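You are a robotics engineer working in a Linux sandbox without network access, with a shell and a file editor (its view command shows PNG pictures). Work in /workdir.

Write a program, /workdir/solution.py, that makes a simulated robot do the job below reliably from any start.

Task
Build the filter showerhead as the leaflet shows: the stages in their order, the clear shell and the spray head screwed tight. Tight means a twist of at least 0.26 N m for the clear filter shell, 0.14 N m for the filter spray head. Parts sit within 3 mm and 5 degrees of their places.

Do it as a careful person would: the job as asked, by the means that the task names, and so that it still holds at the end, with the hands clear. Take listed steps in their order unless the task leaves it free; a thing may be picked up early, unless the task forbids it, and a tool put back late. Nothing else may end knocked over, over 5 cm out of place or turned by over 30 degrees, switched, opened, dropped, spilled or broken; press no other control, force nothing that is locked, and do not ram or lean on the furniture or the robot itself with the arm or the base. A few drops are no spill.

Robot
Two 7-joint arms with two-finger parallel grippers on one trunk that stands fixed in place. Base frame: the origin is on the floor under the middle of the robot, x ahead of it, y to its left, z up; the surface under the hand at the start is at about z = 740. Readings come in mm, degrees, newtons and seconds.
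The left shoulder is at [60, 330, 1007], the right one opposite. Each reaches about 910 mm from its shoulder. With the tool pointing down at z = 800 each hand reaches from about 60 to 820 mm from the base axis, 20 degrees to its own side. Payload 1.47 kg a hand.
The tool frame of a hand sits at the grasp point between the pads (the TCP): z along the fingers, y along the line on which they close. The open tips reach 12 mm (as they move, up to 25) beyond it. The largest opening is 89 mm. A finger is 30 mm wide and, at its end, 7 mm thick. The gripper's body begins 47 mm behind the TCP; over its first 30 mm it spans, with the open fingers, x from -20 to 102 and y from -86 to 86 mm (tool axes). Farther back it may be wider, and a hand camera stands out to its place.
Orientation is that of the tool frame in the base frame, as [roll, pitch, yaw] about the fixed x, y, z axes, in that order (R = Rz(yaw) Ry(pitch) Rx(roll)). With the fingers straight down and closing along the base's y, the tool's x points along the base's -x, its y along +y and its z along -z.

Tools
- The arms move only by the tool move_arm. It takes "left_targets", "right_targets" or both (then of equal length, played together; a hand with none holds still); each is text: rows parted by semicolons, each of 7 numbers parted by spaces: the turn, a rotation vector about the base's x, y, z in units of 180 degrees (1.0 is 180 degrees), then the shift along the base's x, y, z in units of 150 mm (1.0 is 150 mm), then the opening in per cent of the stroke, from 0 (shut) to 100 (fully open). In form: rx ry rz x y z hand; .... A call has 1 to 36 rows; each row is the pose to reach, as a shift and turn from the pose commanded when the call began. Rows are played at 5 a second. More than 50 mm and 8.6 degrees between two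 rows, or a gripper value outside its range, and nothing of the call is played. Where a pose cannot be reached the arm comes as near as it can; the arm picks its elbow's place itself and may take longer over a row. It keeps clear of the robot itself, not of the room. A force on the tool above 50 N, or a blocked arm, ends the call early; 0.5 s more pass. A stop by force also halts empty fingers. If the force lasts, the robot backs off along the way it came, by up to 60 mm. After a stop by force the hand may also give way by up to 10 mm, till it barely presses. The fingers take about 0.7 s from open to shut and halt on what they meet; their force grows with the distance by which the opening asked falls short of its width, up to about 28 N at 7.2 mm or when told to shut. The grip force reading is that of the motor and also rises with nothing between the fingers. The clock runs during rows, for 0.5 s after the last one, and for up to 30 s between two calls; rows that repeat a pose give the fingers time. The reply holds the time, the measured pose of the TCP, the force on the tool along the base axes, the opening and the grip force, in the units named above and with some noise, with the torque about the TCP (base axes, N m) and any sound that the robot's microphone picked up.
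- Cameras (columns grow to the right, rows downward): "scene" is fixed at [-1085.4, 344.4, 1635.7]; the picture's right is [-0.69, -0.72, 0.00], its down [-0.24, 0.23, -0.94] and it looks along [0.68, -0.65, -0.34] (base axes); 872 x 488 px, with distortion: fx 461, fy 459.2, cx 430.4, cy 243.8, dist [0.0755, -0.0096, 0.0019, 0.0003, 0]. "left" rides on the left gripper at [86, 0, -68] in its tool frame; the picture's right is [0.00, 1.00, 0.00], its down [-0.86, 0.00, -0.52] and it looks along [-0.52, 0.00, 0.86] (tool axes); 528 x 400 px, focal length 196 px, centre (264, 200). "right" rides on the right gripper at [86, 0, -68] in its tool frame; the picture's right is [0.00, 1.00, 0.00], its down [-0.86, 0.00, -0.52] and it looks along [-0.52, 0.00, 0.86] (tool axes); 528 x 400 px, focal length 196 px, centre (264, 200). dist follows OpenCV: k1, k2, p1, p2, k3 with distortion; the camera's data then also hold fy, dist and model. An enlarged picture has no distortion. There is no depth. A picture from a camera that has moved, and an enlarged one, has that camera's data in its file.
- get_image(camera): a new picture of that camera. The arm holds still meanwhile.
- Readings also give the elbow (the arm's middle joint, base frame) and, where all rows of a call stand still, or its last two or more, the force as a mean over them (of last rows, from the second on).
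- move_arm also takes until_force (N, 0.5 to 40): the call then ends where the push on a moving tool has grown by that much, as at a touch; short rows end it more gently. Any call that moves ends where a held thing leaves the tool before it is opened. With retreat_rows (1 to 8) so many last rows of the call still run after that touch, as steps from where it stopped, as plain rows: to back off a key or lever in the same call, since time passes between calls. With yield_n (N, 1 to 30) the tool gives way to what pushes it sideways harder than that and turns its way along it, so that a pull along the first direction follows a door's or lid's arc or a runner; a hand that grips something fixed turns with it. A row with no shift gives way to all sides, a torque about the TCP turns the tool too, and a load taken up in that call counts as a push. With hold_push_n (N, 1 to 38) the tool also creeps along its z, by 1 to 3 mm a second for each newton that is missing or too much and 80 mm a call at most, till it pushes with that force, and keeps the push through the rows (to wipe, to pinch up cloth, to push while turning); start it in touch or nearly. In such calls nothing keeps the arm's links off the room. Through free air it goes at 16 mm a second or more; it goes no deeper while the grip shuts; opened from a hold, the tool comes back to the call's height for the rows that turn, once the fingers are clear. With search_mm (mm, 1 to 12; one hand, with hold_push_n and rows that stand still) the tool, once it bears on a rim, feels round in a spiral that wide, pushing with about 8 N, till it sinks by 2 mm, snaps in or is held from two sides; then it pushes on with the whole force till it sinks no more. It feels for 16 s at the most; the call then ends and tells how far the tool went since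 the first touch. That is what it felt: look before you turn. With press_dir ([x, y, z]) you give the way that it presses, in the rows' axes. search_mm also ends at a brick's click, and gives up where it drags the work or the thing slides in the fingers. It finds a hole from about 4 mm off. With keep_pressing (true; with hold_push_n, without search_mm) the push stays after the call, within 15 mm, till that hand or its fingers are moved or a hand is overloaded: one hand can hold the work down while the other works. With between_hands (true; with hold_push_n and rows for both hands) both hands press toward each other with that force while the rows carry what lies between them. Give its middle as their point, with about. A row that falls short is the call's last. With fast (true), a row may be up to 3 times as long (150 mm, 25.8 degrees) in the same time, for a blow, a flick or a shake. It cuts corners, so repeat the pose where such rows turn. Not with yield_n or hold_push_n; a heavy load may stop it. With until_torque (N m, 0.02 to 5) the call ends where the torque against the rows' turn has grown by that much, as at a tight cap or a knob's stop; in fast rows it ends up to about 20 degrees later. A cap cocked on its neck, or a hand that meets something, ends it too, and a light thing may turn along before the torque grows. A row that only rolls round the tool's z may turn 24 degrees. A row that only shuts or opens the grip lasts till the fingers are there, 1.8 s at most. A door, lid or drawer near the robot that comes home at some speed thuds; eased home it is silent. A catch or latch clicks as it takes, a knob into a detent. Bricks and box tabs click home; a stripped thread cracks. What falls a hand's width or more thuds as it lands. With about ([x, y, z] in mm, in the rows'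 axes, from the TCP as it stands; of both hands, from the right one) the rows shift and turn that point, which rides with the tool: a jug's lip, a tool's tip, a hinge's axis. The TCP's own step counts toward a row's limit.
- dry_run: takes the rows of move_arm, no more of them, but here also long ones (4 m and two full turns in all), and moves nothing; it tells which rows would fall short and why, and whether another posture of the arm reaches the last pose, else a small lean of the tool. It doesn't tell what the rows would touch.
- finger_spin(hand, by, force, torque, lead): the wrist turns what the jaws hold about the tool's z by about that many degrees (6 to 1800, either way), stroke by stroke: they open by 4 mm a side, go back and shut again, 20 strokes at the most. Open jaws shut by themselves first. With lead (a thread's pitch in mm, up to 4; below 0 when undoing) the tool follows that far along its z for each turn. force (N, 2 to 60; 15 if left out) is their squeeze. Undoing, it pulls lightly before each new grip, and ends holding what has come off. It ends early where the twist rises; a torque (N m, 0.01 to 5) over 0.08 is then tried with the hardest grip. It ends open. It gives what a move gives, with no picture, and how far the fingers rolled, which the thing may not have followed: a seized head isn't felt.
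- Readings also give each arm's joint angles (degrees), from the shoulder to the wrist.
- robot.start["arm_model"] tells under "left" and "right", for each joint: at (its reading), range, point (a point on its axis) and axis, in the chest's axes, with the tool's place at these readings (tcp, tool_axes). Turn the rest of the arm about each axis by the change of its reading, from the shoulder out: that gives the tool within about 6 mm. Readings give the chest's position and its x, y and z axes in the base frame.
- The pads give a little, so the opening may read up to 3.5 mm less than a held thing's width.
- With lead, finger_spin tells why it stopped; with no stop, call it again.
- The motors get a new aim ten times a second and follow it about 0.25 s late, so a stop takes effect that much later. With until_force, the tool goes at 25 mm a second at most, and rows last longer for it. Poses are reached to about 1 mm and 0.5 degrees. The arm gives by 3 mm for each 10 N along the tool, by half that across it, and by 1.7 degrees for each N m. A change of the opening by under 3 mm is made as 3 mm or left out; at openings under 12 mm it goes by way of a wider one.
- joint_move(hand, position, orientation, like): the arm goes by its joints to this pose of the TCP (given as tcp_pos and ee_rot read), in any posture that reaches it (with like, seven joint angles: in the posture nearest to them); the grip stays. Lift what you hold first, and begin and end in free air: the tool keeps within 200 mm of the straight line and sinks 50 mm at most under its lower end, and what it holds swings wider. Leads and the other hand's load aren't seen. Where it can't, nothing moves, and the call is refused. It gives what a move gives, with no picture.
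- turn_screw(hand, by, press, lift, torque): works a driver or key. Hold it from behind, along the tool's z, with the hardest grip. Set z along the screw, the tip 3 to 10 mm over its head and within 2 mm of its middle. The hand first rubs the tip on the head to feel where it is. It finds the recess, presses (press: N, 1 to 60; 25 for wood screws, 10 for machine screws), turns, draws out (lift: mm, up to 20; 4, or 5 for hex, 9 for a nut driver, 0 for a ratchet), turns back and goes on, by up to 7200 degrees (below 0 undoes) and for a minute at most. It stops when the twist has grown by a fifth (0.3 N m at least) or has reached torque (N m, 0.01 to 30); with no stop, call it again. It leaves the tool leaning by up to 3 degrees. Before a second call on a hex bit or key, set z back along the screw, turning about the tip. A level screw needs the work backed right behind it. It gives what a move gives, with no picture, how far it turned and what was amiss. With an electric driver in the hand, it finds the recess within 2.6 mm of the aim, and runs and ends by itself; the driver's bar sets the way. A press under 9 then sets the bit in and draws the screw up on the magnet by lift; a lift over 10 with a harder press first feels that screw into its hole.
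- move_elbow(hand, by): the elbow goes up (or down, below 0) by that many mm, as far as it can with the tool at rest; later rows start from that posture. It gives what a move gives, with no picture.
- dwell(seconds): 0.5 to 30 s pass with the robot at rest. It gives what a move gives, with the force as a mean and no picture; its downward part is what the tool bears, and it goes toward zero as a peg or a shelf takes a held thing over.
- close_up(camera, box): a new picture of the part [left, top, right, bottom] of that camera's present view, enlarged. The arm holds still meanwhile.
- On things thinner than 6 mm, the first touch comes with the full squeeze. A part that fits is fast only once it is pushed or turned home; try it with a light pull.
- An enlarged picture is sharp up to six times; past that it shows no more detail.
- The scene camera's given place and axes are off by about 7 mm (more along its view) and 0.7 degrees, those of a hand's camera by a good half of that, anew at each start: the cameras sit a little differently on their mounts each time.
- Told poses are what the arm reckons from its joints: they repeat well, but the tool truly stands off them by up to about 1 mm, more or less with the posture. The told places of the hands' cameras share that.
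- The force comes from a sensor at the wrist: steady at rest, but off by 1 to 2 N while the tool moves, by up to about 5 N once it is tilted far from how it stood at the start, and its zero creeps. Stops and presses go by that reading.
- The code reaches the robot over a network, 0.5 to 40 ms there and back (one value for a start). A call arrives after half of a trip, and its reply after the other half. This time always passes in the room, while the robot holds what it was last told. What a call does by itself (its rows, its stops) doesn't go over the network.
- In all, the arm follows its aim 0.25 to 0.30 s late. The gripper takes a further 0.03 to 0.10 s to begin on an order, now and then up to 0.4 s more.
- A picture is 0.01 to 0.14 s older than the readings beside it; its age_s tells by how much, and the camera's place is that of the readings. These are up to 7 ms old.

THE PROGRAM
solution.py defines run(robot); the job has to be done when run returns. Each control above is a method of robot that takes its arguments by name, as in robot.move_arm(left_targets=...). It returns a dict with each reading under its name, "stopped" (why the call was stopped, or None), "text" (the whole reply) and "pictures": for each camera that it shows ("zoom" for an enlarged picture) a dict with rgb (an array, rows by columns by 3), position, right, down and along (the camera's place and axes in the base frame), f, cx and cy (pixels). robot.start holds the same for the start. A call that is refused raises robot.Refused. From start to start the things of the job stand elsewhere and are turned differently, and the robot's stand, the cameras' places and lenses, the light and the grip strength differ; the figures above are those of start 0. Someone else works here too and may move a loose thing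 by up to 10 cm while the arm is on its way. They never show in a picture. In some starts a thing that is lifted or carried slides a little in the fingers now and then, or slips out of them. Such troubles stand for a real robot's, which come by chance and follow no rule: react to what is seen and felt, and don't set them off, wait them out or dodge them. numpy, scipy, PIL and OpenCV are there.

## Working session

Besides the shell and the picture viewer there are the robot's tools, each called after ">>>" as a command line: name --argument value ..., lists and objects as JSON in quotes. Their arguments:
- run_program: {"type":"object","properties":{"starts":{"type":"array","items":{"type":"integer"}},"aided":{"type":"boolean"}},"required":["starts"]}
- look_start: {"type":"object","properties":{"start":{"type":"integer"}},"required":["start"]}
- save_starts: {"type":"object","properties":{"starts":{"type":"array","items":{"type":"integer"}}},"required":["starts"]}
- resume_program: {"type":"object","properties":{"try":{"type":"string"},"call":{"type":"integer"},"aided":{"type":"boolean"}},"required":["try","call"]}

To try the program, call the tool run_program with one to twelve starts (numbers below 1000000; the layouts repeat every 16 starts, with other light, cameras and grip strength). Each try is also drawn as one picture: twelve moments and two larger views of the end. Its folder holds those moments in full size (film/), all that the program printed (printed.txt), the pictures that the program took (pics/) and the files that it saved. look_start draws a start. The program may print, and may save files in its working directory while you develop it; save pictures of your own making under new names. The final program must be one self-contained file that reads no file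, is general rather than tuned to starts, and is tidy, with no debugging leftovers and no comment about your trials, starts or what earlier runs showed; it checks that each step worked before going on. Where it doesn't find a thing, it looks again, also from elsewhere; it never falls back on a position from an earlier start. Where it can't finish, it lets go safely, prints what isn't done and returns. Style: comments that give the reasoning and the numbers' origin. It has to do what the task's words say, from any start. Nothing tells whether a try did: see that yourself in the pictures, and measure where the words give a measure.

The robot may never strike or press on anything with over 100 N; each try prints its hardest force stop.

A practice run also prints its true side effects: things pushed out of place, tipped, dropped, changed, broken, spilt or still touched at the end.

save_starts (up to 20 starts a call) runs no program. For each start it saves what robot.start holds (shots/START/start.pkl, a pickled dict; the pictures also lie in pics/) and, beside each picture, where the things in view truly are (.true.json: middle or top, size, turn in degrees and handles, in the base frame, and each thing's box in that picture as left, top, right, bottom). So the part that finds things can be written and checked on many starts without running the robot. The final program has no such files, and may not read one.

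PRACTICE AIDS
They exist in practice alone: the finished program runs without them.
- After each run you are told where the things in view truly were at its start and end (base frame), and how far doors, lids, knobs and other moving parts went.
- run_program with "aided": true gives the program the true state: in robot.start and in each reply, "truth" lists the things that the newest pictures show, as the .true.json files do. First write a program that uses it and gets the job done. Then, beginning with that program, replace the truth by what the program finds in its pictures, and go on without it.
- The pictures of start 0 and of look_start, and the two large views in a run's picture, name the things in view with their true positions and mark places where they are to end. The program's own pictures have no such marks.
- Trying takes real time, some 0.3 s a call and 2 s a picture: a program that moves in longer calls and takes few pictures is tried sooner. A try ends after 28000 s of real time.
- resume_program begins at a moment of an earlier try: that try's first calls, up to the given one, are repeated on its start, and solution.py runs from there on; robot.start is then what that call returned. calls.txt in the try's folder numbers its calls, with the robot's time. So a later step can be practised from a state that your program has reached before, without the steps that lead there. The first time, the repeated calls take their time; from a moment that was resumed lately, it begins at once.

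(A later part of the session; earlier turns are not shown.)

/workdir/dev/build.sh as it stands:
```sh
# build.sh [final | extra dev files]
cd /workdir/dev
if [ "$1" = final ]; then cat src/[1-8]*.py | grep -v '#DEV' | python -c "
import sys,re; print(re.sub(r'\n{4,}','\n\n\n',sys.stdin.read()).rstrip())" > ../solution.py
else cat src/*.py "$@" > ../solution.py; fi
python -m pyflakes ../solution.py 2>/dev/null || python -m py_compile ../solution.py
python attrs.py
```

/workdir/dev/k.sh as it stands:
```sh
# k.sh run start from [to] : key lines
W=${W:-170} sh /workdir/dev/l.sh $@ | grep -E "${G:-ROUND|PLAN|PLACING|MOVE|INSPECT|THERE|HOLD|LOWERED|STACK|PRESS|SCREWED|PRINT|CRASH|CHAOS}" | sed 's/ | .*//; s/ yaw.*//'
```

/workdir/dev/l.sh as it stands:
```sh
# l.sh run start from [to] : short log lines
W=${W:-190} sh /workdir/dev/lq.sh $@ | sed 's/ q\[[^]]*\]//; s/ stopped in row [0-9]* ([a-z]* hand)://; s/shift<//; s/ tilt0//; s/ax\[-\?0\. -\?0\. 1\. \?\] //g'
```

```bash
cd /workdir/dev; sh k.sh 109 100 121 | cut -c1-170 | head -40;  sh k.sh 110 109 121 | cut -c1-170 | head -40
```

```text
#123 STACK seal [-0.63 -0.1 10.37] [610.5 -62.8 787.9] ax[-0.61 -0.23 0.76] q0.25 ERR[7.2 1.7 0.5] true tilt 30
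#126 STACK seal [-0.57 0.36 14.54] [610.5 -62.4 792.1] ax[-0.66 -0.12 0.74] q0.60 ERR[7.1 2.4 4.6] true tilt 30
#133 ROUND seal [604.2 -63.9 786.3] ax[-0.49 -0.08 0.87] q0.81 ERR[1.1 1. -0.9] true tilt 30
#139 STACK base [-0.69 -0.19 0.02] [610.4 -62.9 747.5] q0.83 ERR[0.3 0.3 -0.5] true tilt 0
#139 PRINT The base is in its place.
#143 MOVE seal [669.1 133.7 747.5] q0.00
#144 PLAN seal left 128 hold [-11.9 24.4 33.5] ax[0.26 0.31 -0.91] q0.81 winding 49 gap 12
#146 INSPECT seal [604.2 -63.9 786.3] ax[-0.49 -0.08 0.87] q0.81 -> [603.7 -63.9 786.5] ax[-0.48 -0.09 0.87] q0.84 ERR[0.6 0.9 -0.7] true tilt 30
#149 THERE [0.69 1.57 0.14] [604.4 -62.4 786.6] ax[-0.49 -0.09 0.87] q0.54 ERR[3.3 3.4 1.4] true tilt 38
#167 PLAN seal left 124 hold [-16. -26.8 24.3] ax[0.74 0. -0.67] q0.00 winding 90 gap 22
#169 INSPECT seal [668.6 132.6 747.4] q0.72 -> [667.9 132.6 747.7] q0.89 ERR[-0.1 0.6 -0.2] true tilt 0
#172 THERE [-0.35 0.04 0.05] [667.6 132.6 747.8] q0.89 ERR[-0.4 0.6 -0.1] true tilt 0
#174 PLACING seal 67 winding 90 fall 15.3
#178 HOLD seal [610.8 -62.6 812.5] q0.89 -> [611.6 -62.6 813.9] q0.80 ERR[0.6 0.4 0. ] true tilt 2
#181 LOWERED seal short -0.0 ERR[0.6 0.5 -0. ] true tilt 2
#185 STACK seal [0.02 0.32 10.09] [610.4 -62.4 787.6] ax[-0.01 0.06 1. ] q0.45 ERR[0.4 0.7 -2.3] true tilt 1
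#188 STACK seal [0.25 0.16 10.09] [610.7 -62.6 787.6] ax[0.06 0.07 1. ] q1.00 ERR[0.8 0.6 -2.3] true tilt 1
#188 PRESS left [60, 270]
#287 STACK seal [0.63 -0.61 2.39] [611.3 -63.2 779.9] ax[-0.03 0.07 1. ] q0.45 ERR[1.2 1. 1. ] true tilt 2
#290 STACK seal [0.53 -0.46 1.14] [611.2 -63. 778.7] ax[-0.04 0.02 1. ] q1.00 ERR[1.1 1. -0.2] true tilt 2
#290 PRINT The seal is in its place.
#150 STACK seal [0.85 -0.64 29.33] [419.8 59.2 806.8] ax[-0.82 0.16 0.55] q0.15 ERR[10. 0.6 22. ] true tilt 43
#153 STACK seal [0.7 -0.27 19.99] [419.6 59.6 797.5] ax[-0.81 -0.03 0.59] q0.40 ERR[9.9 0.5 12.7] true tilt 43
#155 STACK seal [0.53 -0.32 19.99] [419.4 59.6 797.5] ax[-0.81 -0.03 0.59] q0.40 ERR[9.7 0.5 12.7] true tilt 43
#163 ROUND seal [409.8 59.1 784.5] ax[-0.69 -0.03 0.73] q0.84 ERR[0.4 0. 0.1] true tilt 43
#169 STACK base [0.7 0.85 -0.27] [419.6 60.7 747.2] q0.85 ERR[0.4 0.6 -0.8] true tilt 0
#169 PRINT The base is in its place.
#173 MOVE seal [466.8 244.6 747.5] q0.00
#174 PLAN seal left 63 hold [-21.7 22.5 34.7] ax[0.48 0.48 -0.73] q0.84 winding 47 gap 12
#176 INSPECT seal [409.8 59.1 784.5] ax[-0.69 -0.03 0.73] q0.84 -> [409.4 59.5 784.3] ax[-0.69 -0.03 0.73] q0.93 ERR[-0.1 0.5 -0.2] true tilt 43
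#181 THERE [-0.08 0.26 -0.06] [409.3 59.8 784.2] ax[-0.69 -0.03 0.73] q0.96 ERR[-0.1 0.7 -0.3] true tilt 43
#199 PLAN seal left 129 hold [-16. 26.8 24.3] ax[0.74 0. -0.67] q0.00 winding 75 gap 22
#201 INSPECT seal [466. 241.7 747.4] q0.83 -> [465.9 242.4 748. ] q0.82 ERR[-0.1 0.4 0.1] true tilt 0
#209 THERE [-0.68 0.1 -0.17] [465.2 242.5 747.8] q0.80 ERR[-0.8 0.5 -0.1] true tilt 0
#211 PLACING seal 67 winding 210 fall 15.6
#216 HOLD seal [420.4 59.7 813. ] q0.80 -> [423.4 60.1 812.9] ax[0. -0.02 1. ] q0.76 ERR[1.4 -1. -0. ] true tilt 2
#219 LOWERED seal short -0.8 ERR[0.9 -0.2 0.5] true tilt 2
#224 STACK seal [-1.07 0.11 12.41] [418.9 59.4 789.9] ax[-0.01 -0.07 1. ] q0.45 ERR[-0.1 0.3 -0. ] true tilt 4
#227 STACK seal [-0.59 0.57 11.59] [419.4 59.9 789.1] ax[-0.05 -0.08 1. ] q1.00 ERR[0.3 0.7 -0.8] true tilt 4
#227 PRESS left [240, 60]
#290 STACK seal [-0.04 -0.68 0.99] [419.4 59.2 778.5] ax[0.03 0.02 1. ] q0.45 ERR[-0.6 0.3 0.6] true tilt 0
#293 STACK seal [0.14 -0.25 -0.04] [419.5 59.7 777.4] ax[0.01 -0.02 1. ] q1.00 ERR[-0.5 0.6 -0.5] true tilt 0
#293 PRINT The seal is in its place.
```

```bash
cd /workdir/dev; for r in 109_start100 107_start103 107_start96; do echo $r; grep -E "PUSHED|PRESS|Trouble" ../runs/$r/log.txt | tr -s ' '| cut -c1-100; done; for f in ../runs/{090,091,094,107}_*/log.txt; do grep -c PUSHED $f; done | tr '\n' ' '
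```

```text
109_start100
#188 PRESS left [60, 270]
#196 PUSHED 0 aim 5.6 left 10.5 [ 0.3 -0.6 -10.8] 46.0
#208 PUSHED 1 aim 6.0 left 11.2 [ -0.3 -0.4 -11.9] 46.0
#216 PUSHED 0 aim 5.2 left 9.6 [ 0.4 -0.2 -10.1] 46.0
#227 PUSHED 1 aim 3.6 left 9.8 [ 0.3 -0.1 -10.7] 45.5
#234 PUSHED 0 aim 3.8 left 9.1 [ 0.5 -0. -9.6] 47.5
#244 PUSHED 1 aim 1.6 left 8.5 [-0.3 0.5 -8.9] 42.9
#250 PUSHED 0 aim 1.0 left 8.9 [-0.4 -0.1 -9.8] 46.0
#262 PUSHED 1 aim -0.1 left 2.3 [ 1.4 1.2 -2.3] 44.4
#273 PUSHED 0 aim -14 left 1.0 [ 0.5 -1.1 -2.1] 42.0
#283 PUSHED 1 aim -14 left 0.6 [ 1.2 0.9 -0.6] 43.1
107_start103
#137 PRINT Trouble with the seal: chaos.
#144 PRESS left [210, 30]
#150 PUSHED 0 aim 1.9 left 2.9 [ 1.7 0.8 -2.9] 42.0
#159 PUSHED 1 aim -14 left 7.1 [ 0.9 -1.6 -7.1] 42.8
#168 PUSHED 0 aim 2.6 left 2.7 [ 0.9 1.1 -2.7] 43.2
#176 PUSHED 1 aim -14 left 9.3 [-0.5 0.1 -9.6] 46.8
#184 PUSHED 0 aim 4.8 left 5.3 [ 1.4 0.3 -5.3] 43.2
#196 PUSHED 1 aim -2.2 left 6.0 [ 0.2 -0.3 -6.5] 43.6
#206 PUSHED 0 aim 1.5 left 1.5 [ 2.1 0.6 -1.5] 42.8
#218 PUSHED 1 aim -14 left 4.2 [ 0.4 0.4 -4.8] 47.5
#225 PUSHED 0 aim -0.3 left 9.4 [ 0.1 0.1 -10.4] 46.0
#236 PUSHED 1 aim -1.1 left 5.1 [ 0.4 -0.8 -5.6] 43.6
#245 PUSHED 0 aim -0.9 left 9.6 [ 0. -0. -10.8] 46.4
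#256 PUSHED 1 aim -0.9 left 3.6 [ 0.6 -0.5 -3.7] 47.2
#266 PUSHED 0 aim -14 left -1.1 [ 1.5 0.3 -1.3] 42.8
#276 PUSHED 1 aim -14 left 1.1 [ 0.1 -1.2 -2.1] 43.6
#359 PRINT Trouble with the copper stage: the arm was stopped on its way: stopped in row 4 (left han
#397 PRINT Trouble with the copper stage: chaos.
#486 PRINT Trouble with the mineral stage: chaos.
#579 PRINT Trouble with the shell: chaos.
#633 PRINT Trouble with the restrictor: it doesn't lie as it seemed to.
107_start96
#111 PRINT Trouble with the seal: chaos.
#118 PRESS right [210, 30]
#134 PUSHED 0 aim 7.4 left 7.5 [ 1.1 0.1 -7.5] 46.4
#143 PUSHED 1 aim 3.0 left 6.0 [-0.2 0. -6.3] 43.2
#153 PUSHED 0 aim 1.5 left 8.9 [ 0.9 -0.2 -9.3] 46.4
#163 PUSHED 1 aim 4.4 left 6.1 [ 0.3 0.6 -6.1] 42.9
#172 PUSHED 0 aim 0.1 left 9.5 [ 0.3 -0.4 -10.4] 46.1
#180 PUSHED 1 aim 5.0 left 5.9 [ 0.1 1.1 -5.9] 43.2
#192 PUSHED 0 aim -1.6 left 1.7 [ 0.6 0.2 -1.9] 41.6
#203 PUSHED 1 aim -14 left 1.9 [ 0.1 0.8 -1.9] 42.9
#212 PUSHED 0 aim -14 left 0.4 [ 0.1 -0.4 -1.9] 42.4
#282 PRINT Trouble with the copper stage: chaos.
#352 PRINT Trouble with the upper screen: chaos.
#369 PRINT Trouble with the shell: the arm was stopped on its way: stopped in row 6 (right hand): th
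9 10 8 6 6 5 9 7 7 5 7 5 8 8 7 8 9 9 6 7 3 10 6 5 9 6 8 7 6 9 8 8 9 7 11 5 10 0 0 14 9 5 0 0 9 7 10 5 
```

```bash
cd /workdir && cp -r dev/src dev/src_110 && sh dev/build.sh final && wc solution.py && awk 'length>120' solution.py | head; grep -n -i -E "DEV|truth|open\(|log\(|pickle|savez|imwrite" solution.py | head -20; cp solution.py dev/final_111.py
```

```text
unknown attrs: ['Refused', 'start']
unused: [] []
  2105  15064 116795 solution.py
276:    logs = np.log(colours + 8)
513:                rise.append(np.log((view.colours(light, reach) + 8) / (view.colours(dark) + 8))[..., channel])
544:    outside, inside = (np.log(view.colours(places[:, None] + points + normals * way).mean(2) + 10)
```

```bash
cd /workdir && sed -n 1,520p solution.py
```

```text
"""Builds the filter showerhead: the base into the board's socket, then seal, screen, the four stages
in the leaflet's order and the second screen onto it, the shell screwed on, the restrictor into the
shell's neck and the spray head screwed on.

Seeing: each hand camera is first calibrated on the socket. A part is spotted by its colour from high
over the table, and placed to about half a millimetre by fitting its outline to a close picture.
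Planning: grips and paths are chosen against a height map of the table and a model of the arm.
Doing: the next step always follows from what was last seen and felt, so a part that has slipped
or been moved is simply found and taken again.

Lengths are in mm, angles in degrees, forces in N and twists in N m.
"""
import collections
import copy
import functools
import itertools

import cv2
import numpy as np
from scipy.ndimage import gaussian_filter1d
from scipy.optimize import least_squares
from scipy.spatial.transform import Rotation

AHEAD, LEFT, UP = np.eye(3)


class Failure(Exception):
    """A step can't be completed."""


# ------------------------------------------------------------------ geometry

def norm(v):
    return np.linalg.norm(v, axis=-1)


def unit(v):
    return v / np.maximum(norm(v), 1e-12)[..., None]


def level(degrees):
    """The level unit vector at this angle from the base's x."""
    t = np.radians(degrees)
    return np.stack([np.cos(t), np.sin(t), 0 * t], -1)


def bearing(v):
    return np.degrees(np.arctan2(v[1], v[0]))


def wrap(angle, period=360.0):
    return (angle + period / 2) % period - period / 2


def turn(vector):
    """The matrix of a rotation vector in degrees."""
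    return Rotation.from_rotvec(vector, degrees=True).as_matrix()


def turn_of(matrix):
    return Rotation.from_matrix(matrix).as_rotvec(degrees=True)


def angle(a, b):
    return np.degrees(np.arctan2(norm(np.cross(a, b)), a @ b))


def slant(hand):
    """How far the fingers are from pointing straight down."""
    return angle(hand.axes[:, 2], -UP)


def swing(a, b):
    """The smallest rotation, as a vector, that takes direction a to a nearby direction b."""
    return unit(np.cross(a, b)) * angle(a, b)


def basis(axis, across=None):
    """Axes with z along axis and y toward across; if that is left out, y is level."""
    if across is None:
        across = LEFT if abs(axis[2]) > 0.995 else np.cross(UP, axis)
    x = unit(np.cross(across, axis))
    return np.array([x, np.cross(axis, x), axis]).T


def tool(heading, lean=0.0):
    """The tool's axes with the fingers down and the camera looking along heading.
    A positive lean swings the fingers forward, which lowers the camera."""
    return turn(UP * heading) @ turn([0, -lean, 0]) @ np.diag([-1.0, 1.0, -1.0])


def attitudes(tilt, step):
    """The axes that have this tilt from upright, at most step degrees apart."""
    count = int(np.ceil(360 * np.sin(np.radians(tilt)) / step - 0.01)) or 1
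    return [turn(level(way) * tilt) @ UP for way in np.arange(count) * 360 / count]


def grid(span, step, u=AHEAD, v=LEFT):
    """Shifts up to span along the directions u and v."""
    k = np.arange(-int(span / step), int(span / step) + 1) * step
    return (k[:, None, None] * u + k[None, :, None] * v).reshape(-1, 3)


def cube(span, step):
    """Shifts up to span in all three directions."""
    return np.concatenate([grid(span, step) + lift for lift in np.unique(grid(span, step, UP, 0 * UP), axis=0)])


def joined(rows):
    """Joins the arrays that stand in the same column of these rows."""
    return [np.concatenate(column) for column in zip(*rows)]


class Pose:
    """Where a round part is: the middle of its lower end, and its axis."""

    def __init__(self, foot, axis=UP, quality=0.0):
        self.foot, self.axis, self.quality = np.array(foot, float), unit(np.array(axis, float)), quality

    def at(self, height):
        return self.foot + self.axis * height

    def shifted(self, by):
        return Pose(self.foot + by, self.axis, self.quality)

    def turned(self, rotation, about):
        return Pose(about + turn(rotation) @ (self.foot - about), turn(rotation) @ self.axis, self.quality)

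    def reversed(self, height):
        """End for end, for a part of this height."""
        return Pose(self.at(height), -self.axis, self.quality)


class Frame:
    """A place and axes: those of a hand's tool, of the board or of the leaflet."""

    def __init__(self, origin, axes):
        self.origin, self.axes = np.array(origin, float), axes

    def shifted(self, by):
        return Frame(self.origin + by, self.axes)

    def turned(self, rotation, about):
        return Frame(about + turn(rotation) @ (self.origin - about), turn(rotation) @ self.axes)

    def world(self, thing):
        """Points or a pose, from this frame to the base frame."""
        if isinstance(thing, Pose):
            return Pose(self.world(thing.foot), self.axes @ thing.axis, thing.quality)
        return self.origin + thing @ self.axes.T

    def local(self, thing):
        """Points or a pose, from the base frame to this one."""
        return Frame(-self.origin @ self.axes, self.axes.T).world(thing)


# -------------------------------------------------------------------- shapes

class Shape:
    """A turned part. profile: (radius, height) corners, anticlockwise round its half section.
    creases: corners that show as a line even where they aren't on the silhouette.
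    blind: corners (with the side that follows each) that don't show reliably.
    reversible: its outline is the same either way up."""

    def __init__(self, profile, creases=(), blind=(), reversible=False):
        self.profile, self.creases, self.blind, self.reversible = np.array(profile, float), creases, blind, reversible
        self.radius, self.height = self.profile.max(0)
        section = np.zeros((1300, 320), np.uint8)  # 0.1 mm cells, from 2 mm under the foot
        cv2.fillPoly(section, [np.round(self.profile * 10 + [0, 20]).astype(np.int32)], 1)
        self.section = cv2.erode(section, np.ones((3, 3)))
        self.clouds = {}

    def cloud(self, pose, step=3.0):
        """Points on the surface, at most step apart."""
        if step not in self.clouds:
            rings = np.concatenate([np.linspace(a, b, int(norm(b - a) / step) + 1, endpoint=False)
                                    for a, b in zip(self.profile, np.roll(self.profile, -1, 0))])
            self.clouds[step] = np.concatenate([
                level(np.linspace(0, 360, int(2 * np.pi * r / step) + 1, endpoint=False)) * r + UP * z
                for r, z in rings if r > 0])
        return Frame(pose.foot, basis(pose.axis)).world(self.clouds[step])

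    def contains(self, pose, points):
        """Which of the points lie in this part's material."""
        q = points - pose.foot
        z = q @ pose.axis
        r = np.sqrt(np.maximum((q * q).sum(-1) - z * z, 0))
        return self.section[np.clip(z * 10 + 20.5, 0, 1299).astype(int), np.minimum(r * 10 + 0.5, 319).astype(int)] > 0

    def hides(self, pose, points, eye):
        """Which of the points lie behind this part's material, seen from eye."""
        rays, size = unit(eye - points), np.hypot(self.radius, self.height / 2)
        entry = np.maximum(((pose.at(self.height / 2) - points) * rays).sum(1) - size, 0)
        steps = entry[:, None] + np.r_[np.arange(0.5, 10, 0.5), np.arange(10, 2 * size, 2.5)]
        return self.contains(pose, points[:, None] + rays[:, None] * steps[..., None]).any(1)

    def outline(self, pose, eye, step=1.2):
        """Points and tangents of the edges seen from eye."""
        eye_z = (eye - pose.foot) @ pose.axis
        toward = eye - pose.at(eye_z)
        sides = np.roll(self.profile, -1, 0) - self.profile
        normals = unit(sides[:, ::-1] * [1, -1])
        # A side faces the eye at the azimuth t where a cos t + b > 0.
        a = normals[:, 0] * norm(toward)
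        b = normals[:, 1] * (eye_z - self.profile[:, 1]) - normals[:, 0] * self.profile[:, 0]
        rows = []  # radius, height, azimuth, then the tangent: outward, around, along
        for i, (r, z) in enumerate(self.profile):
            if i in self.blind:
                continue
            t = np.linspace(0, 2 * np.pi, int(2 * np.pi * r / step), endpoint=False)
            before, after = (a[j] * np.cos(t) + b[j] > 0 for j in (i - 1, i))
            convex = sides[i - 1, 0] * sides[i, 1] > sides[i - 1, 1] * sides[i, 0]
            shows = ((before != after) & convex) | (before & after & (i in self.creases))
            rows += [(r, z, azimuth, 0, 1, 0) for azimuth in t[shows]]
            if abs(b[i]) < abs(a[i]):
                count = int(norm(sides[i]) / step)
                rows += [(*(self.profile[i] + sides[i] * (k + 0.5) / count), way * np.arccos(-b[i] / a[i]),
                          sides[i, 0], 0, sides[i, 1]) for way in (1, -1) for k in range(count)]
        r, z, t, outward, around, along = np.array(rows).T[..., None]
        radial = np.cos(t) * unit(toward) + np.sin(t) * np.cross(pose.axis, unit(toward))
        points = pose.foot + radial * r + pose.axis * z
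        tangents = unit(radial * outward + np.cross(pose.axis, radial) * around + pose.axis * along)
        seen = ~self.hides(pose, points, eye)
        return points[seen], tangents[seen]


class Stack:
    """Parts on one axis, to be fitted as one shape. It stands on the base's foot."""

    def __init__(self, parts):
        self.parts = parts
        self.radius = max(part.shape.radius for part in parts)
        self.height = max(part.seat + part.shape.height for part in parts)

    def outline(self, pose, eye, step):
        """As a Shape's, less what the parts hide of each other."""
        placed = [(part.shape, Pose(pose.at(part.seat), pose.axis)) for part in self.parts]
        points, tangents = joined(shape.outline(at, eye, step) for shape, at in placed)
        seen = ~np.any([shape.hides(at, points, eye) for shape, at in placed], 0)
        return points[seen], tangents[seen]


# The kit's dimensions, measured on the parts in calibrated close-ups.
BASE = Shape([(0, 0), (13, 0), (13, 16), (26, 16), (29, 19.5), (29, 30), (24.9, 30), (24.9, 43.2), (24, 44),
              (6, 44), (6, 119), (4, 122), (0, 122)], creases=(11,), blind=(1, 2))
SEAL = Shape([(25.8, 0), (28, 0), (28.9, 1), (29, 3), (28.3, 4), (25.3, 4.2)], creases=(5,), reversible=True)
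SCREEN = Shape([(7.4, 0), (21.8, 0), (22.35, 0.5), (22.35, 3.4), (21.8, 4), (7.4, 4), (6.4, 2)],
               creases=(5,), blind=(0, 6), reversible=True)
STAGE = Shape([(7.8, 0), (21.7, 0), (22.5, 1), (22.5, 13), (21.7, 14), (7.8, 14), (6.4, 12.2), (6.4, 1.8)],
              creases=(5, 6), reversible=True)
SHELL = Shape([(0, 0), (26, 0), (29.5, 0), (29.5, 16), (27, 20), (27, 88), (23.5, 94.5), (10.4, 97), (10.4, 111),
               (0, 111)])
RESTRICTOR = Shape([(0, 0), (6, 0), (6.75, 1), (6.8, 17), (6, 18), (0, 18)], reversible=True)
HEAD = Shape([(0, 0), (15, 0), (15, 23), (10, 27), (10, 30), (14, 39), (29, 52.7), (29, 62.8), (27.5, 65), (26, 65),
              (0, 65)], creases=(9,))

# What has a colour of its own on the parts whose chrome mirrors the board.
BASE_BOSS = Shape([(0, 38), (24.9, 38), (24.9, 44), (0, 44)])
HEAD_FACE = Shape([(0, 64), (26, 64), (26, 65), (0, 65)])

SOCKET_FLATS = 27.6  # across the flats of the hexagonal socket in the board's block


# ------------------------------------------------------------------ pictures

SURE = 0.5  # a fit counts if this share of its outline lies on edges; in clutter a third does so by chance


def disc(radius):
    return cv2.getStructuringElement(cv2.MORPH_ELLIPSE, (2 * int(radius) + 1,) * 2)


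def tint(colours):
    """Logarithms of red over green, of blue over green and of the brightness. Light and camera
    only add to these, so they drop out of the difference between two things in one picture."""
    logs = np.log(colours + 8)
    return np.stack([logs[..., 0] - logs[..., 1], logs[..., 2] - logs[..., 1], logs.mean(-1)], -1)


# The first two numbers of tint(), less those of the brown board, as measured on the parts.
HUES = {"brown": (0, 0), "grey": (-0.18, 0.17), "red": (0.45, 0), "orange": (0.25, -0.76), "blue": (-0.52, 0.42),
        "green": (-0.65, -0.3)}


class View:
    """A picture of a hand's camera, with the camera's place corrected by the calibration."""

    def __init__(self, picture, arm):
        self.rgb = picture["rgb"].astype(np.float32)
        self.focal, self.middle = picture["f"], np.array([picture["cx"], picture["cy"]])
        self.told = Frame(picture["position"] - arm.offset,
                          np.array([picture["right"], picture["down"], picture["along"]]).T)
        self.hand, self.opening, self.brown = arm.hand, arm.opening, arm.brown
        self.things = []
        self.remount(arm.mount_error)

    def among(self, things):
        """This view, with the parts (and their poses) that may hide others in it."""
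        other = copy.copy(self)
        other.things = things
        return other

    def masked(self, part):
        """This view, white where it has the part's colour and black elsewhere."""
        other = copy.copy(self)
        other.rgb = np.dstack([self.likeness(part) * 255] * 3)
        return other

    def remount(self, error):
        """error: the camera's shift and turn on its mount, in its own axes."""
        self.eye, self.axes = self.told.world(error[:3]), self.told.axes @ turn(error[3:])

    def project(self, points):
        q = (points - self.eye) @ self.axes
        return self.middle + self.focal * q[..., :2] / np.maximum(q[..., 2:], 1)

    def grain(self, point):
        """The millimetres that one pixel covers at the point."""
        return (point - self.eye) @ self.axes[:, 2] / self.focal

    def pixels(self, places, reach=0):
        """Interpolated colours at an array of (column, row); given a reach, the lightest within so many pixels."""
        q = (places - 0.5).astype(np.float32).reshape(-1, places.shape[-2], 2)
        rgb = cv2.dilate(self.rgb, disc(reach)) if reach else self.rgb
        return cv2.remap(rgb, q, None, cv2.INTER_LINEAR, borderMode=cv2.BORDER_REPLICATE).reshape(*places.shape[:-1], 3)

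    def colours(self, points, reach=0):
        return self.pixels(self.project(points), reach)

    def hues(self):
        """The nearest of the HUES for each pixel, and its brightness over the board's."""
        tints = tint(cv2.GaussianBlur(self.rgb, (0, 0), 0.7)) - self.brown
        tints[self.rgb.min(-1) > 240, :2] = HUES["grey"]  # only white is overexposed, which wipes out the light's cast
        return np.array([*HUES])[norm(tints[..., None, :2] - [*HUES.values()]).argmin(-1)], tints[..., 2]

    def likeness(self, part):
        """1 in the pixels that have the part's colour, else 0."""
        hues, brightness = self.hues()
        return np.float32((hues == part.hue) & (part.brightness[0] < brightness) & (brightness < part.brightness[1]))

    def on_level(self, place, height):
        """The point at this height that shows at a place in the picture."""
        ray = self.axes @ np.r_[(place - self.middle) / self.focal, 1]
        return self.eye + ray * (height - self.eye[2]) / min(ray[2], -0.05)

    def covers(self, points):
        places = self.project(points)
        return ((places > 4) & (places < np.array(self.rgb.shape[1::-1]) - 4)).all(-1)

    def unhidden(self, points):
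        """Which points aren't behind one of the things."""
        seen = np.ones(points.shape[:-1], bool)
        for part, pose in self.things:
            passing = norm(np.cross(pose.at(part.shape.height / 2) - self.eye, unit(points - self.eye)))
            if (passing < 70).any():  # no part reaches farther from its middle
                seen &= ~part.shape.hides(pose, points, self.eye)
        return seen

    def shows(self, points):
        """Which points are inside the picture, and neither behind the camera's own hand nor behind a thing."""
        return self.covers(points) & ~behind_hand(self.hand, self.opening, self.eye, points) & self.unhidden(points)

    def silhouette(self, shape, pose):
        """1 in the pixels that the part would fill, 0 in the others."""
        points = shape.cloud(pose, 1.5)
        columns, rows = self.project(points[self.covers(points) & self.unhidden(points)]).astype(int).T
        mask = np.zeros(self.rgb.shape[:2], np.uint8)
        mask[rows, columns] = 1
        return cv2.morphologyEx(mask, cv2.MORPH_CLOSE, disc(1 + 1.5 / self.grain(pose.foot)))

    def outline(self, shape, pose, step):
        """Points and tangents of those of the part's edges that the picture should show."""
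        points, tangents = shape.outline(pose, self.eye, step)
        seen = self.shows(points)
        return points[seen], tangents[seen]

    def clearness(self, shape, pose, shifts, blur):
        """How clearly the part's outline shows, give or take blur (mm), at each shift of the pose."""
        points, tangents = self.outline(shape, pose, max(shape.radius / 10, blur))
        if len(points) <= 10:
            return np.full(len(shifts), -1.0)
        across, places = unit(np.cross(tangents, points - self.eye)), points + shifts[:, None]
        # Speckles differ in all directions, an edge only across itself.
        return (self.contrast(places, across * blur) - 0.5 * self.contrast(places, tangents * blur)).mean(1)

    def contrast(self, points, across):
        """0 to 1: how clearly the colour changes between points - across and points + across.
        Dividing by the root of the brightness evens out the sensor's grain."""
        a, b = self.colours(points + across), self.colours(points - across)
        step = norm(a - b) / np.sqrt((a + b).mean(-1) / 2 + 10)
        return step / (step + 1.5)

    def edges(self, points, tangents, reach):
        """Seeks the edge within reach (mm) of each point of an outline. Returns the directions
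        across the outline, how far along them the edge lies, and a weight for its clearness."""
        across = unit(np.cross(tangents, points - self.eye))
        places = self.project(points)
        along = unit(self.project(points + tangents * 0.01) - places)
        normal = along[:, ::-1] * [-1, 1]
        scale = ((self.project(points + across * 0.01) - places) * normal).sum(1) * 100
        width = int(np.ceil(reach * np.median(abs(scale)))) + 3
        k = np.arange(-width, width + 1)
        line = places[:, None] + normal[:, None] * k[:, None]
        colours = sum(self.pixels(line + along[:, None] * j) for j in range(-2, 3)) / 5
        slope = norm(gaussian_filter1d(colours, 1.0, axis=1, order=1))
        clear = slope / np.sqrt(gaussian_filter1d(colours.mean(2), 3, axis=1) + 10)
        peak = np.pad((slope[:, 1:-1] >= slope[:, :-2]) & (slope[:, 1:-1] > slope[:, 2:]), ((0, 0), (1, 1)))
        merit = peak * clear / (clear + 0.5) * np.exp(-(k / scale[:, None] / reach) ** 2)
        i, j = np.arange(len(points)), np.clip(merit.argmax(1), 1, 2 * width - 1)
        a, b, c = slope[i, j - 1], slope[i, j], slope[i, j + 1]
        found = merit.max(1) > 0
        offsets = found * (k[j] + 0.5 * (a - c) / np.minimum(a - 2 * b + c, -1e-6)) / scale
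        return across, offsets, found * clear[i, j] ** 2 / (clear[i, j] ** 2 + 0.25 ** 2)


def clearest(poses):
    return max(poses, key=lambda pose: pose.quality)


def ranked(poses, shifts, merits):
    found = [Pose(pose.foot + shifts[merit.argmax()], pose.axis, merit.max()) for pose, merit in zip(poses, merits)]
    return sorted(found, key=lambda pose: -pose.quality)


def search(shape, view, poses, shifts, blur=0.8):
    """Each pose at that of the shifts where its outline shows most clearly, the clearest first."""
    return ranked(poses, shifts, [view.clearness(shape, pose, shifts, blur) for pose in poses])


def triangulate(shape, views, poses, span, blur):
    """As search, for shifts up to span in all three directions and for several pictures together."""
    shifts, merits = cube(span, blur), 0
    for view in views:  # only the part of a shift that lies across the line of sight shows
        across = basis(unit(poses[0].at(shape.height / 2) - view.eye))[:, :2]
        cells, index = np.unique(np.round(shifts @ across / blur), axis=0, return_inverse=True)
        seen = np.array([view.clearness(shape, pose, cells @ across.T * blur, blur) for pose in poses])
        merits = merits + seen[:, index.ravel()]
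    return ranked(poses, shifts, merits)


def fit(shape, views, pose, slack, tilt):
    """Moves the pose till the part's outline lies on the pictures' edges. slack (mm along the base's axes)
    and tilt (degrees) say how far off the given pose may be.
    The result's quality is the share of the outline that lies on an edge."""
    start, middle, grain = pose, shape.height / 2, max(view.grain(pose.foot) for view in views)
    stiffness = 1 / np.r_[slack, [tilt] * 3]
    for reach in np.maximum([2.0, 1.4, 1.0, 0.7, 0.5, 0.5], 2.5 * grain):
        outlines = [view.outline(shape, pose, min(1.2, shape.radius / 12)) for view in views]
        if min(len(points) for points, _ in outlines) < 20:
            return Pose(pose.foot, pose.axis)
        points, across, offsets, weights = joined((outline[0], *view.edges(*outline, reach))
                                                  for view, outline in zip(views, outlines))
        slopes = np.c_[across, np.radians(np.cross(points - pose.at(middle), across))]
        moved = np.r_[pose.at(middle) - start.at(middle), swing(start.axis, pose.axis)]
        change = np.zeros(6)
        for _ in range(5):  # Cauchy weights: edges of shadows and neighbours lose their pull
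            w = weights / (1 + ((offsets - slopes @ change) / (reach / 4)) ** 2) / 0.6 ** 2
            change = np.linalg.solve(slopes.T * w @ slopes + np.diag(stiffness ** 2),
                                     slopes.T * w @ offsets - stiffness ** 2 * moved)
        axis = turn(change[3:]) @ pose.axis
        on_edge = abs(offsets - slopes @ change) < max(0.25, 0.8 * grain)
        pose = Pose(pose.at(middle) + change[:3] - axis * middle, axis, (weights * on_edge).mean())
    return pose


def find_freely(part, views, point, span):
    """The likeliest poses of a part that may lean any way, with its middle within span (mm) of the point.
    It takes pictures from several sides. The search goes from coarse to fine."""
    shape = part.shape
    guides = [view.masked(part) for view in views] if shape is SEAL else views  # the base has rims of the seal's size
    middle, blur, steepest = shape.height / 2, np.clip(shape.radius / 6, 2.5, 5), 90 if shape.reversible else 180
    step = np.degrees(2.5 * blur / max(middle, shape.radius))  # one of the tried outlines then lies within about blur
    axes = [axis for tilt in np.linspace(0, steepest, int(steepest / step) + 2) for axis in attitudes(tilt, step)]
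    poses = triangulate(shape, guides, [Pose(point - axis * middle, axis) for axis in axes], span, blur)
    fits = []
    for pose in poses[:6]:
        for share in (0.5, 0.25):
            tilts = grid(step * share, step * share, *basis(pose.axis).T[:2])
            near = [pose.turned(by, pose.at(middle)) for by in tilts]
            pose = triangulate(shape, guides, near, 3.01 * blur * share, blur * share)[0]
        fits.append(fit(shape, views, pose, (3, 3, 3), 4))
    return fits


def find_held(part, view, expected):
    """The pose of the part in the camera's own hand: it may have slid along the pads or pivoted between them."""
    shape, (x, y, z), poses = part.shape, view.hand.axes.T, []
    # It slides downward: along the fingers as it is lifted, along its axis once it is upright, or in between.
    ways = unit(np.linspace(-expected.axis, z, 1 + int(angle(-expected.axis, z) / 34)))
    for slid in [expected] + [expected.shifted(way * by) for way in ways for by in range(20, part.slide + 1, 20)]:
        pivot = slid.at(np.clip((view.hand.origin - slid.foot) @ slid.axis, 0, shape.height))
        poses += [slid.turned(y * by, pivot) for by in range(-21, 22, 3)]
    unmoved = fit(shape, [view], expected, (1, 1, 1), 1.5)
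    fits = [fit(shape, [view], pose, (3, 3, 3), 3) for pose in search(shape, view, poses, grid(10, 1, x, z))[:4]]
    # One view hardly tells a tilt from a shift along the line of sight, so the smaller change is preferred.
    return max([unmoved] + fits, key=lambda p: p.quality + 0.08 * (p is unmoved) - 0.01 * angle(p.axis, expected.axis))


def find_frame(views, outline, guess, span, swivel, steps):
    """Where a big thing stands, within span (mm) and swivel (degrees) of the guess; None if it doesn't show.
    outline: points of its edge in its own frame, the directions to the edge's lighter side, the colour channel
    in which that side is lighter, and the share of it that has to show. steps: those of the search, coarse to fine."""
    points, normals, channel, share = outline
    for step in steps:
        shifts, best = grid(span, step), None
        turns = int(np.ceil(np.radians(swivel) * norm(points).max() / step))
        for yaw in np.linspace(-swivel, swivel, 2 * turns + 1):
            frame, rise, seen = guess.turned(UP * yaw, guess.origin), [], []
            for view in views:
                light, dark = (frame.world(points + normals * by) + shifts[:, None] for by in (2, -max(step, 2)))
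                reach = 0.7 * step / view.grain(guess.origin)  # a thin light line mustn't fall between two steps
                seen.append(view.covers(light))
                rise.append(np.log((view.colours(light, reach) + 8) / (view.colours(dark) + 8))[..., channel])
            rise, seen = np.hstack(rise), np.hstack(seen)
            merit = (np.tanh(2 * rise) * seen).sum(1)
            i = merit.argmax()
            if best is None or merit[i] > best[0]:
                best = merit[i], frame.shifted(shifts[i]), rise[i][seen[i]]
        guess, span, swivel = best[1], 1.6 * step, 2 * swivel / turns
    return guess if (best[2] > 0.15).sum() > share * max(len(best[2]), len(points)) else None
```

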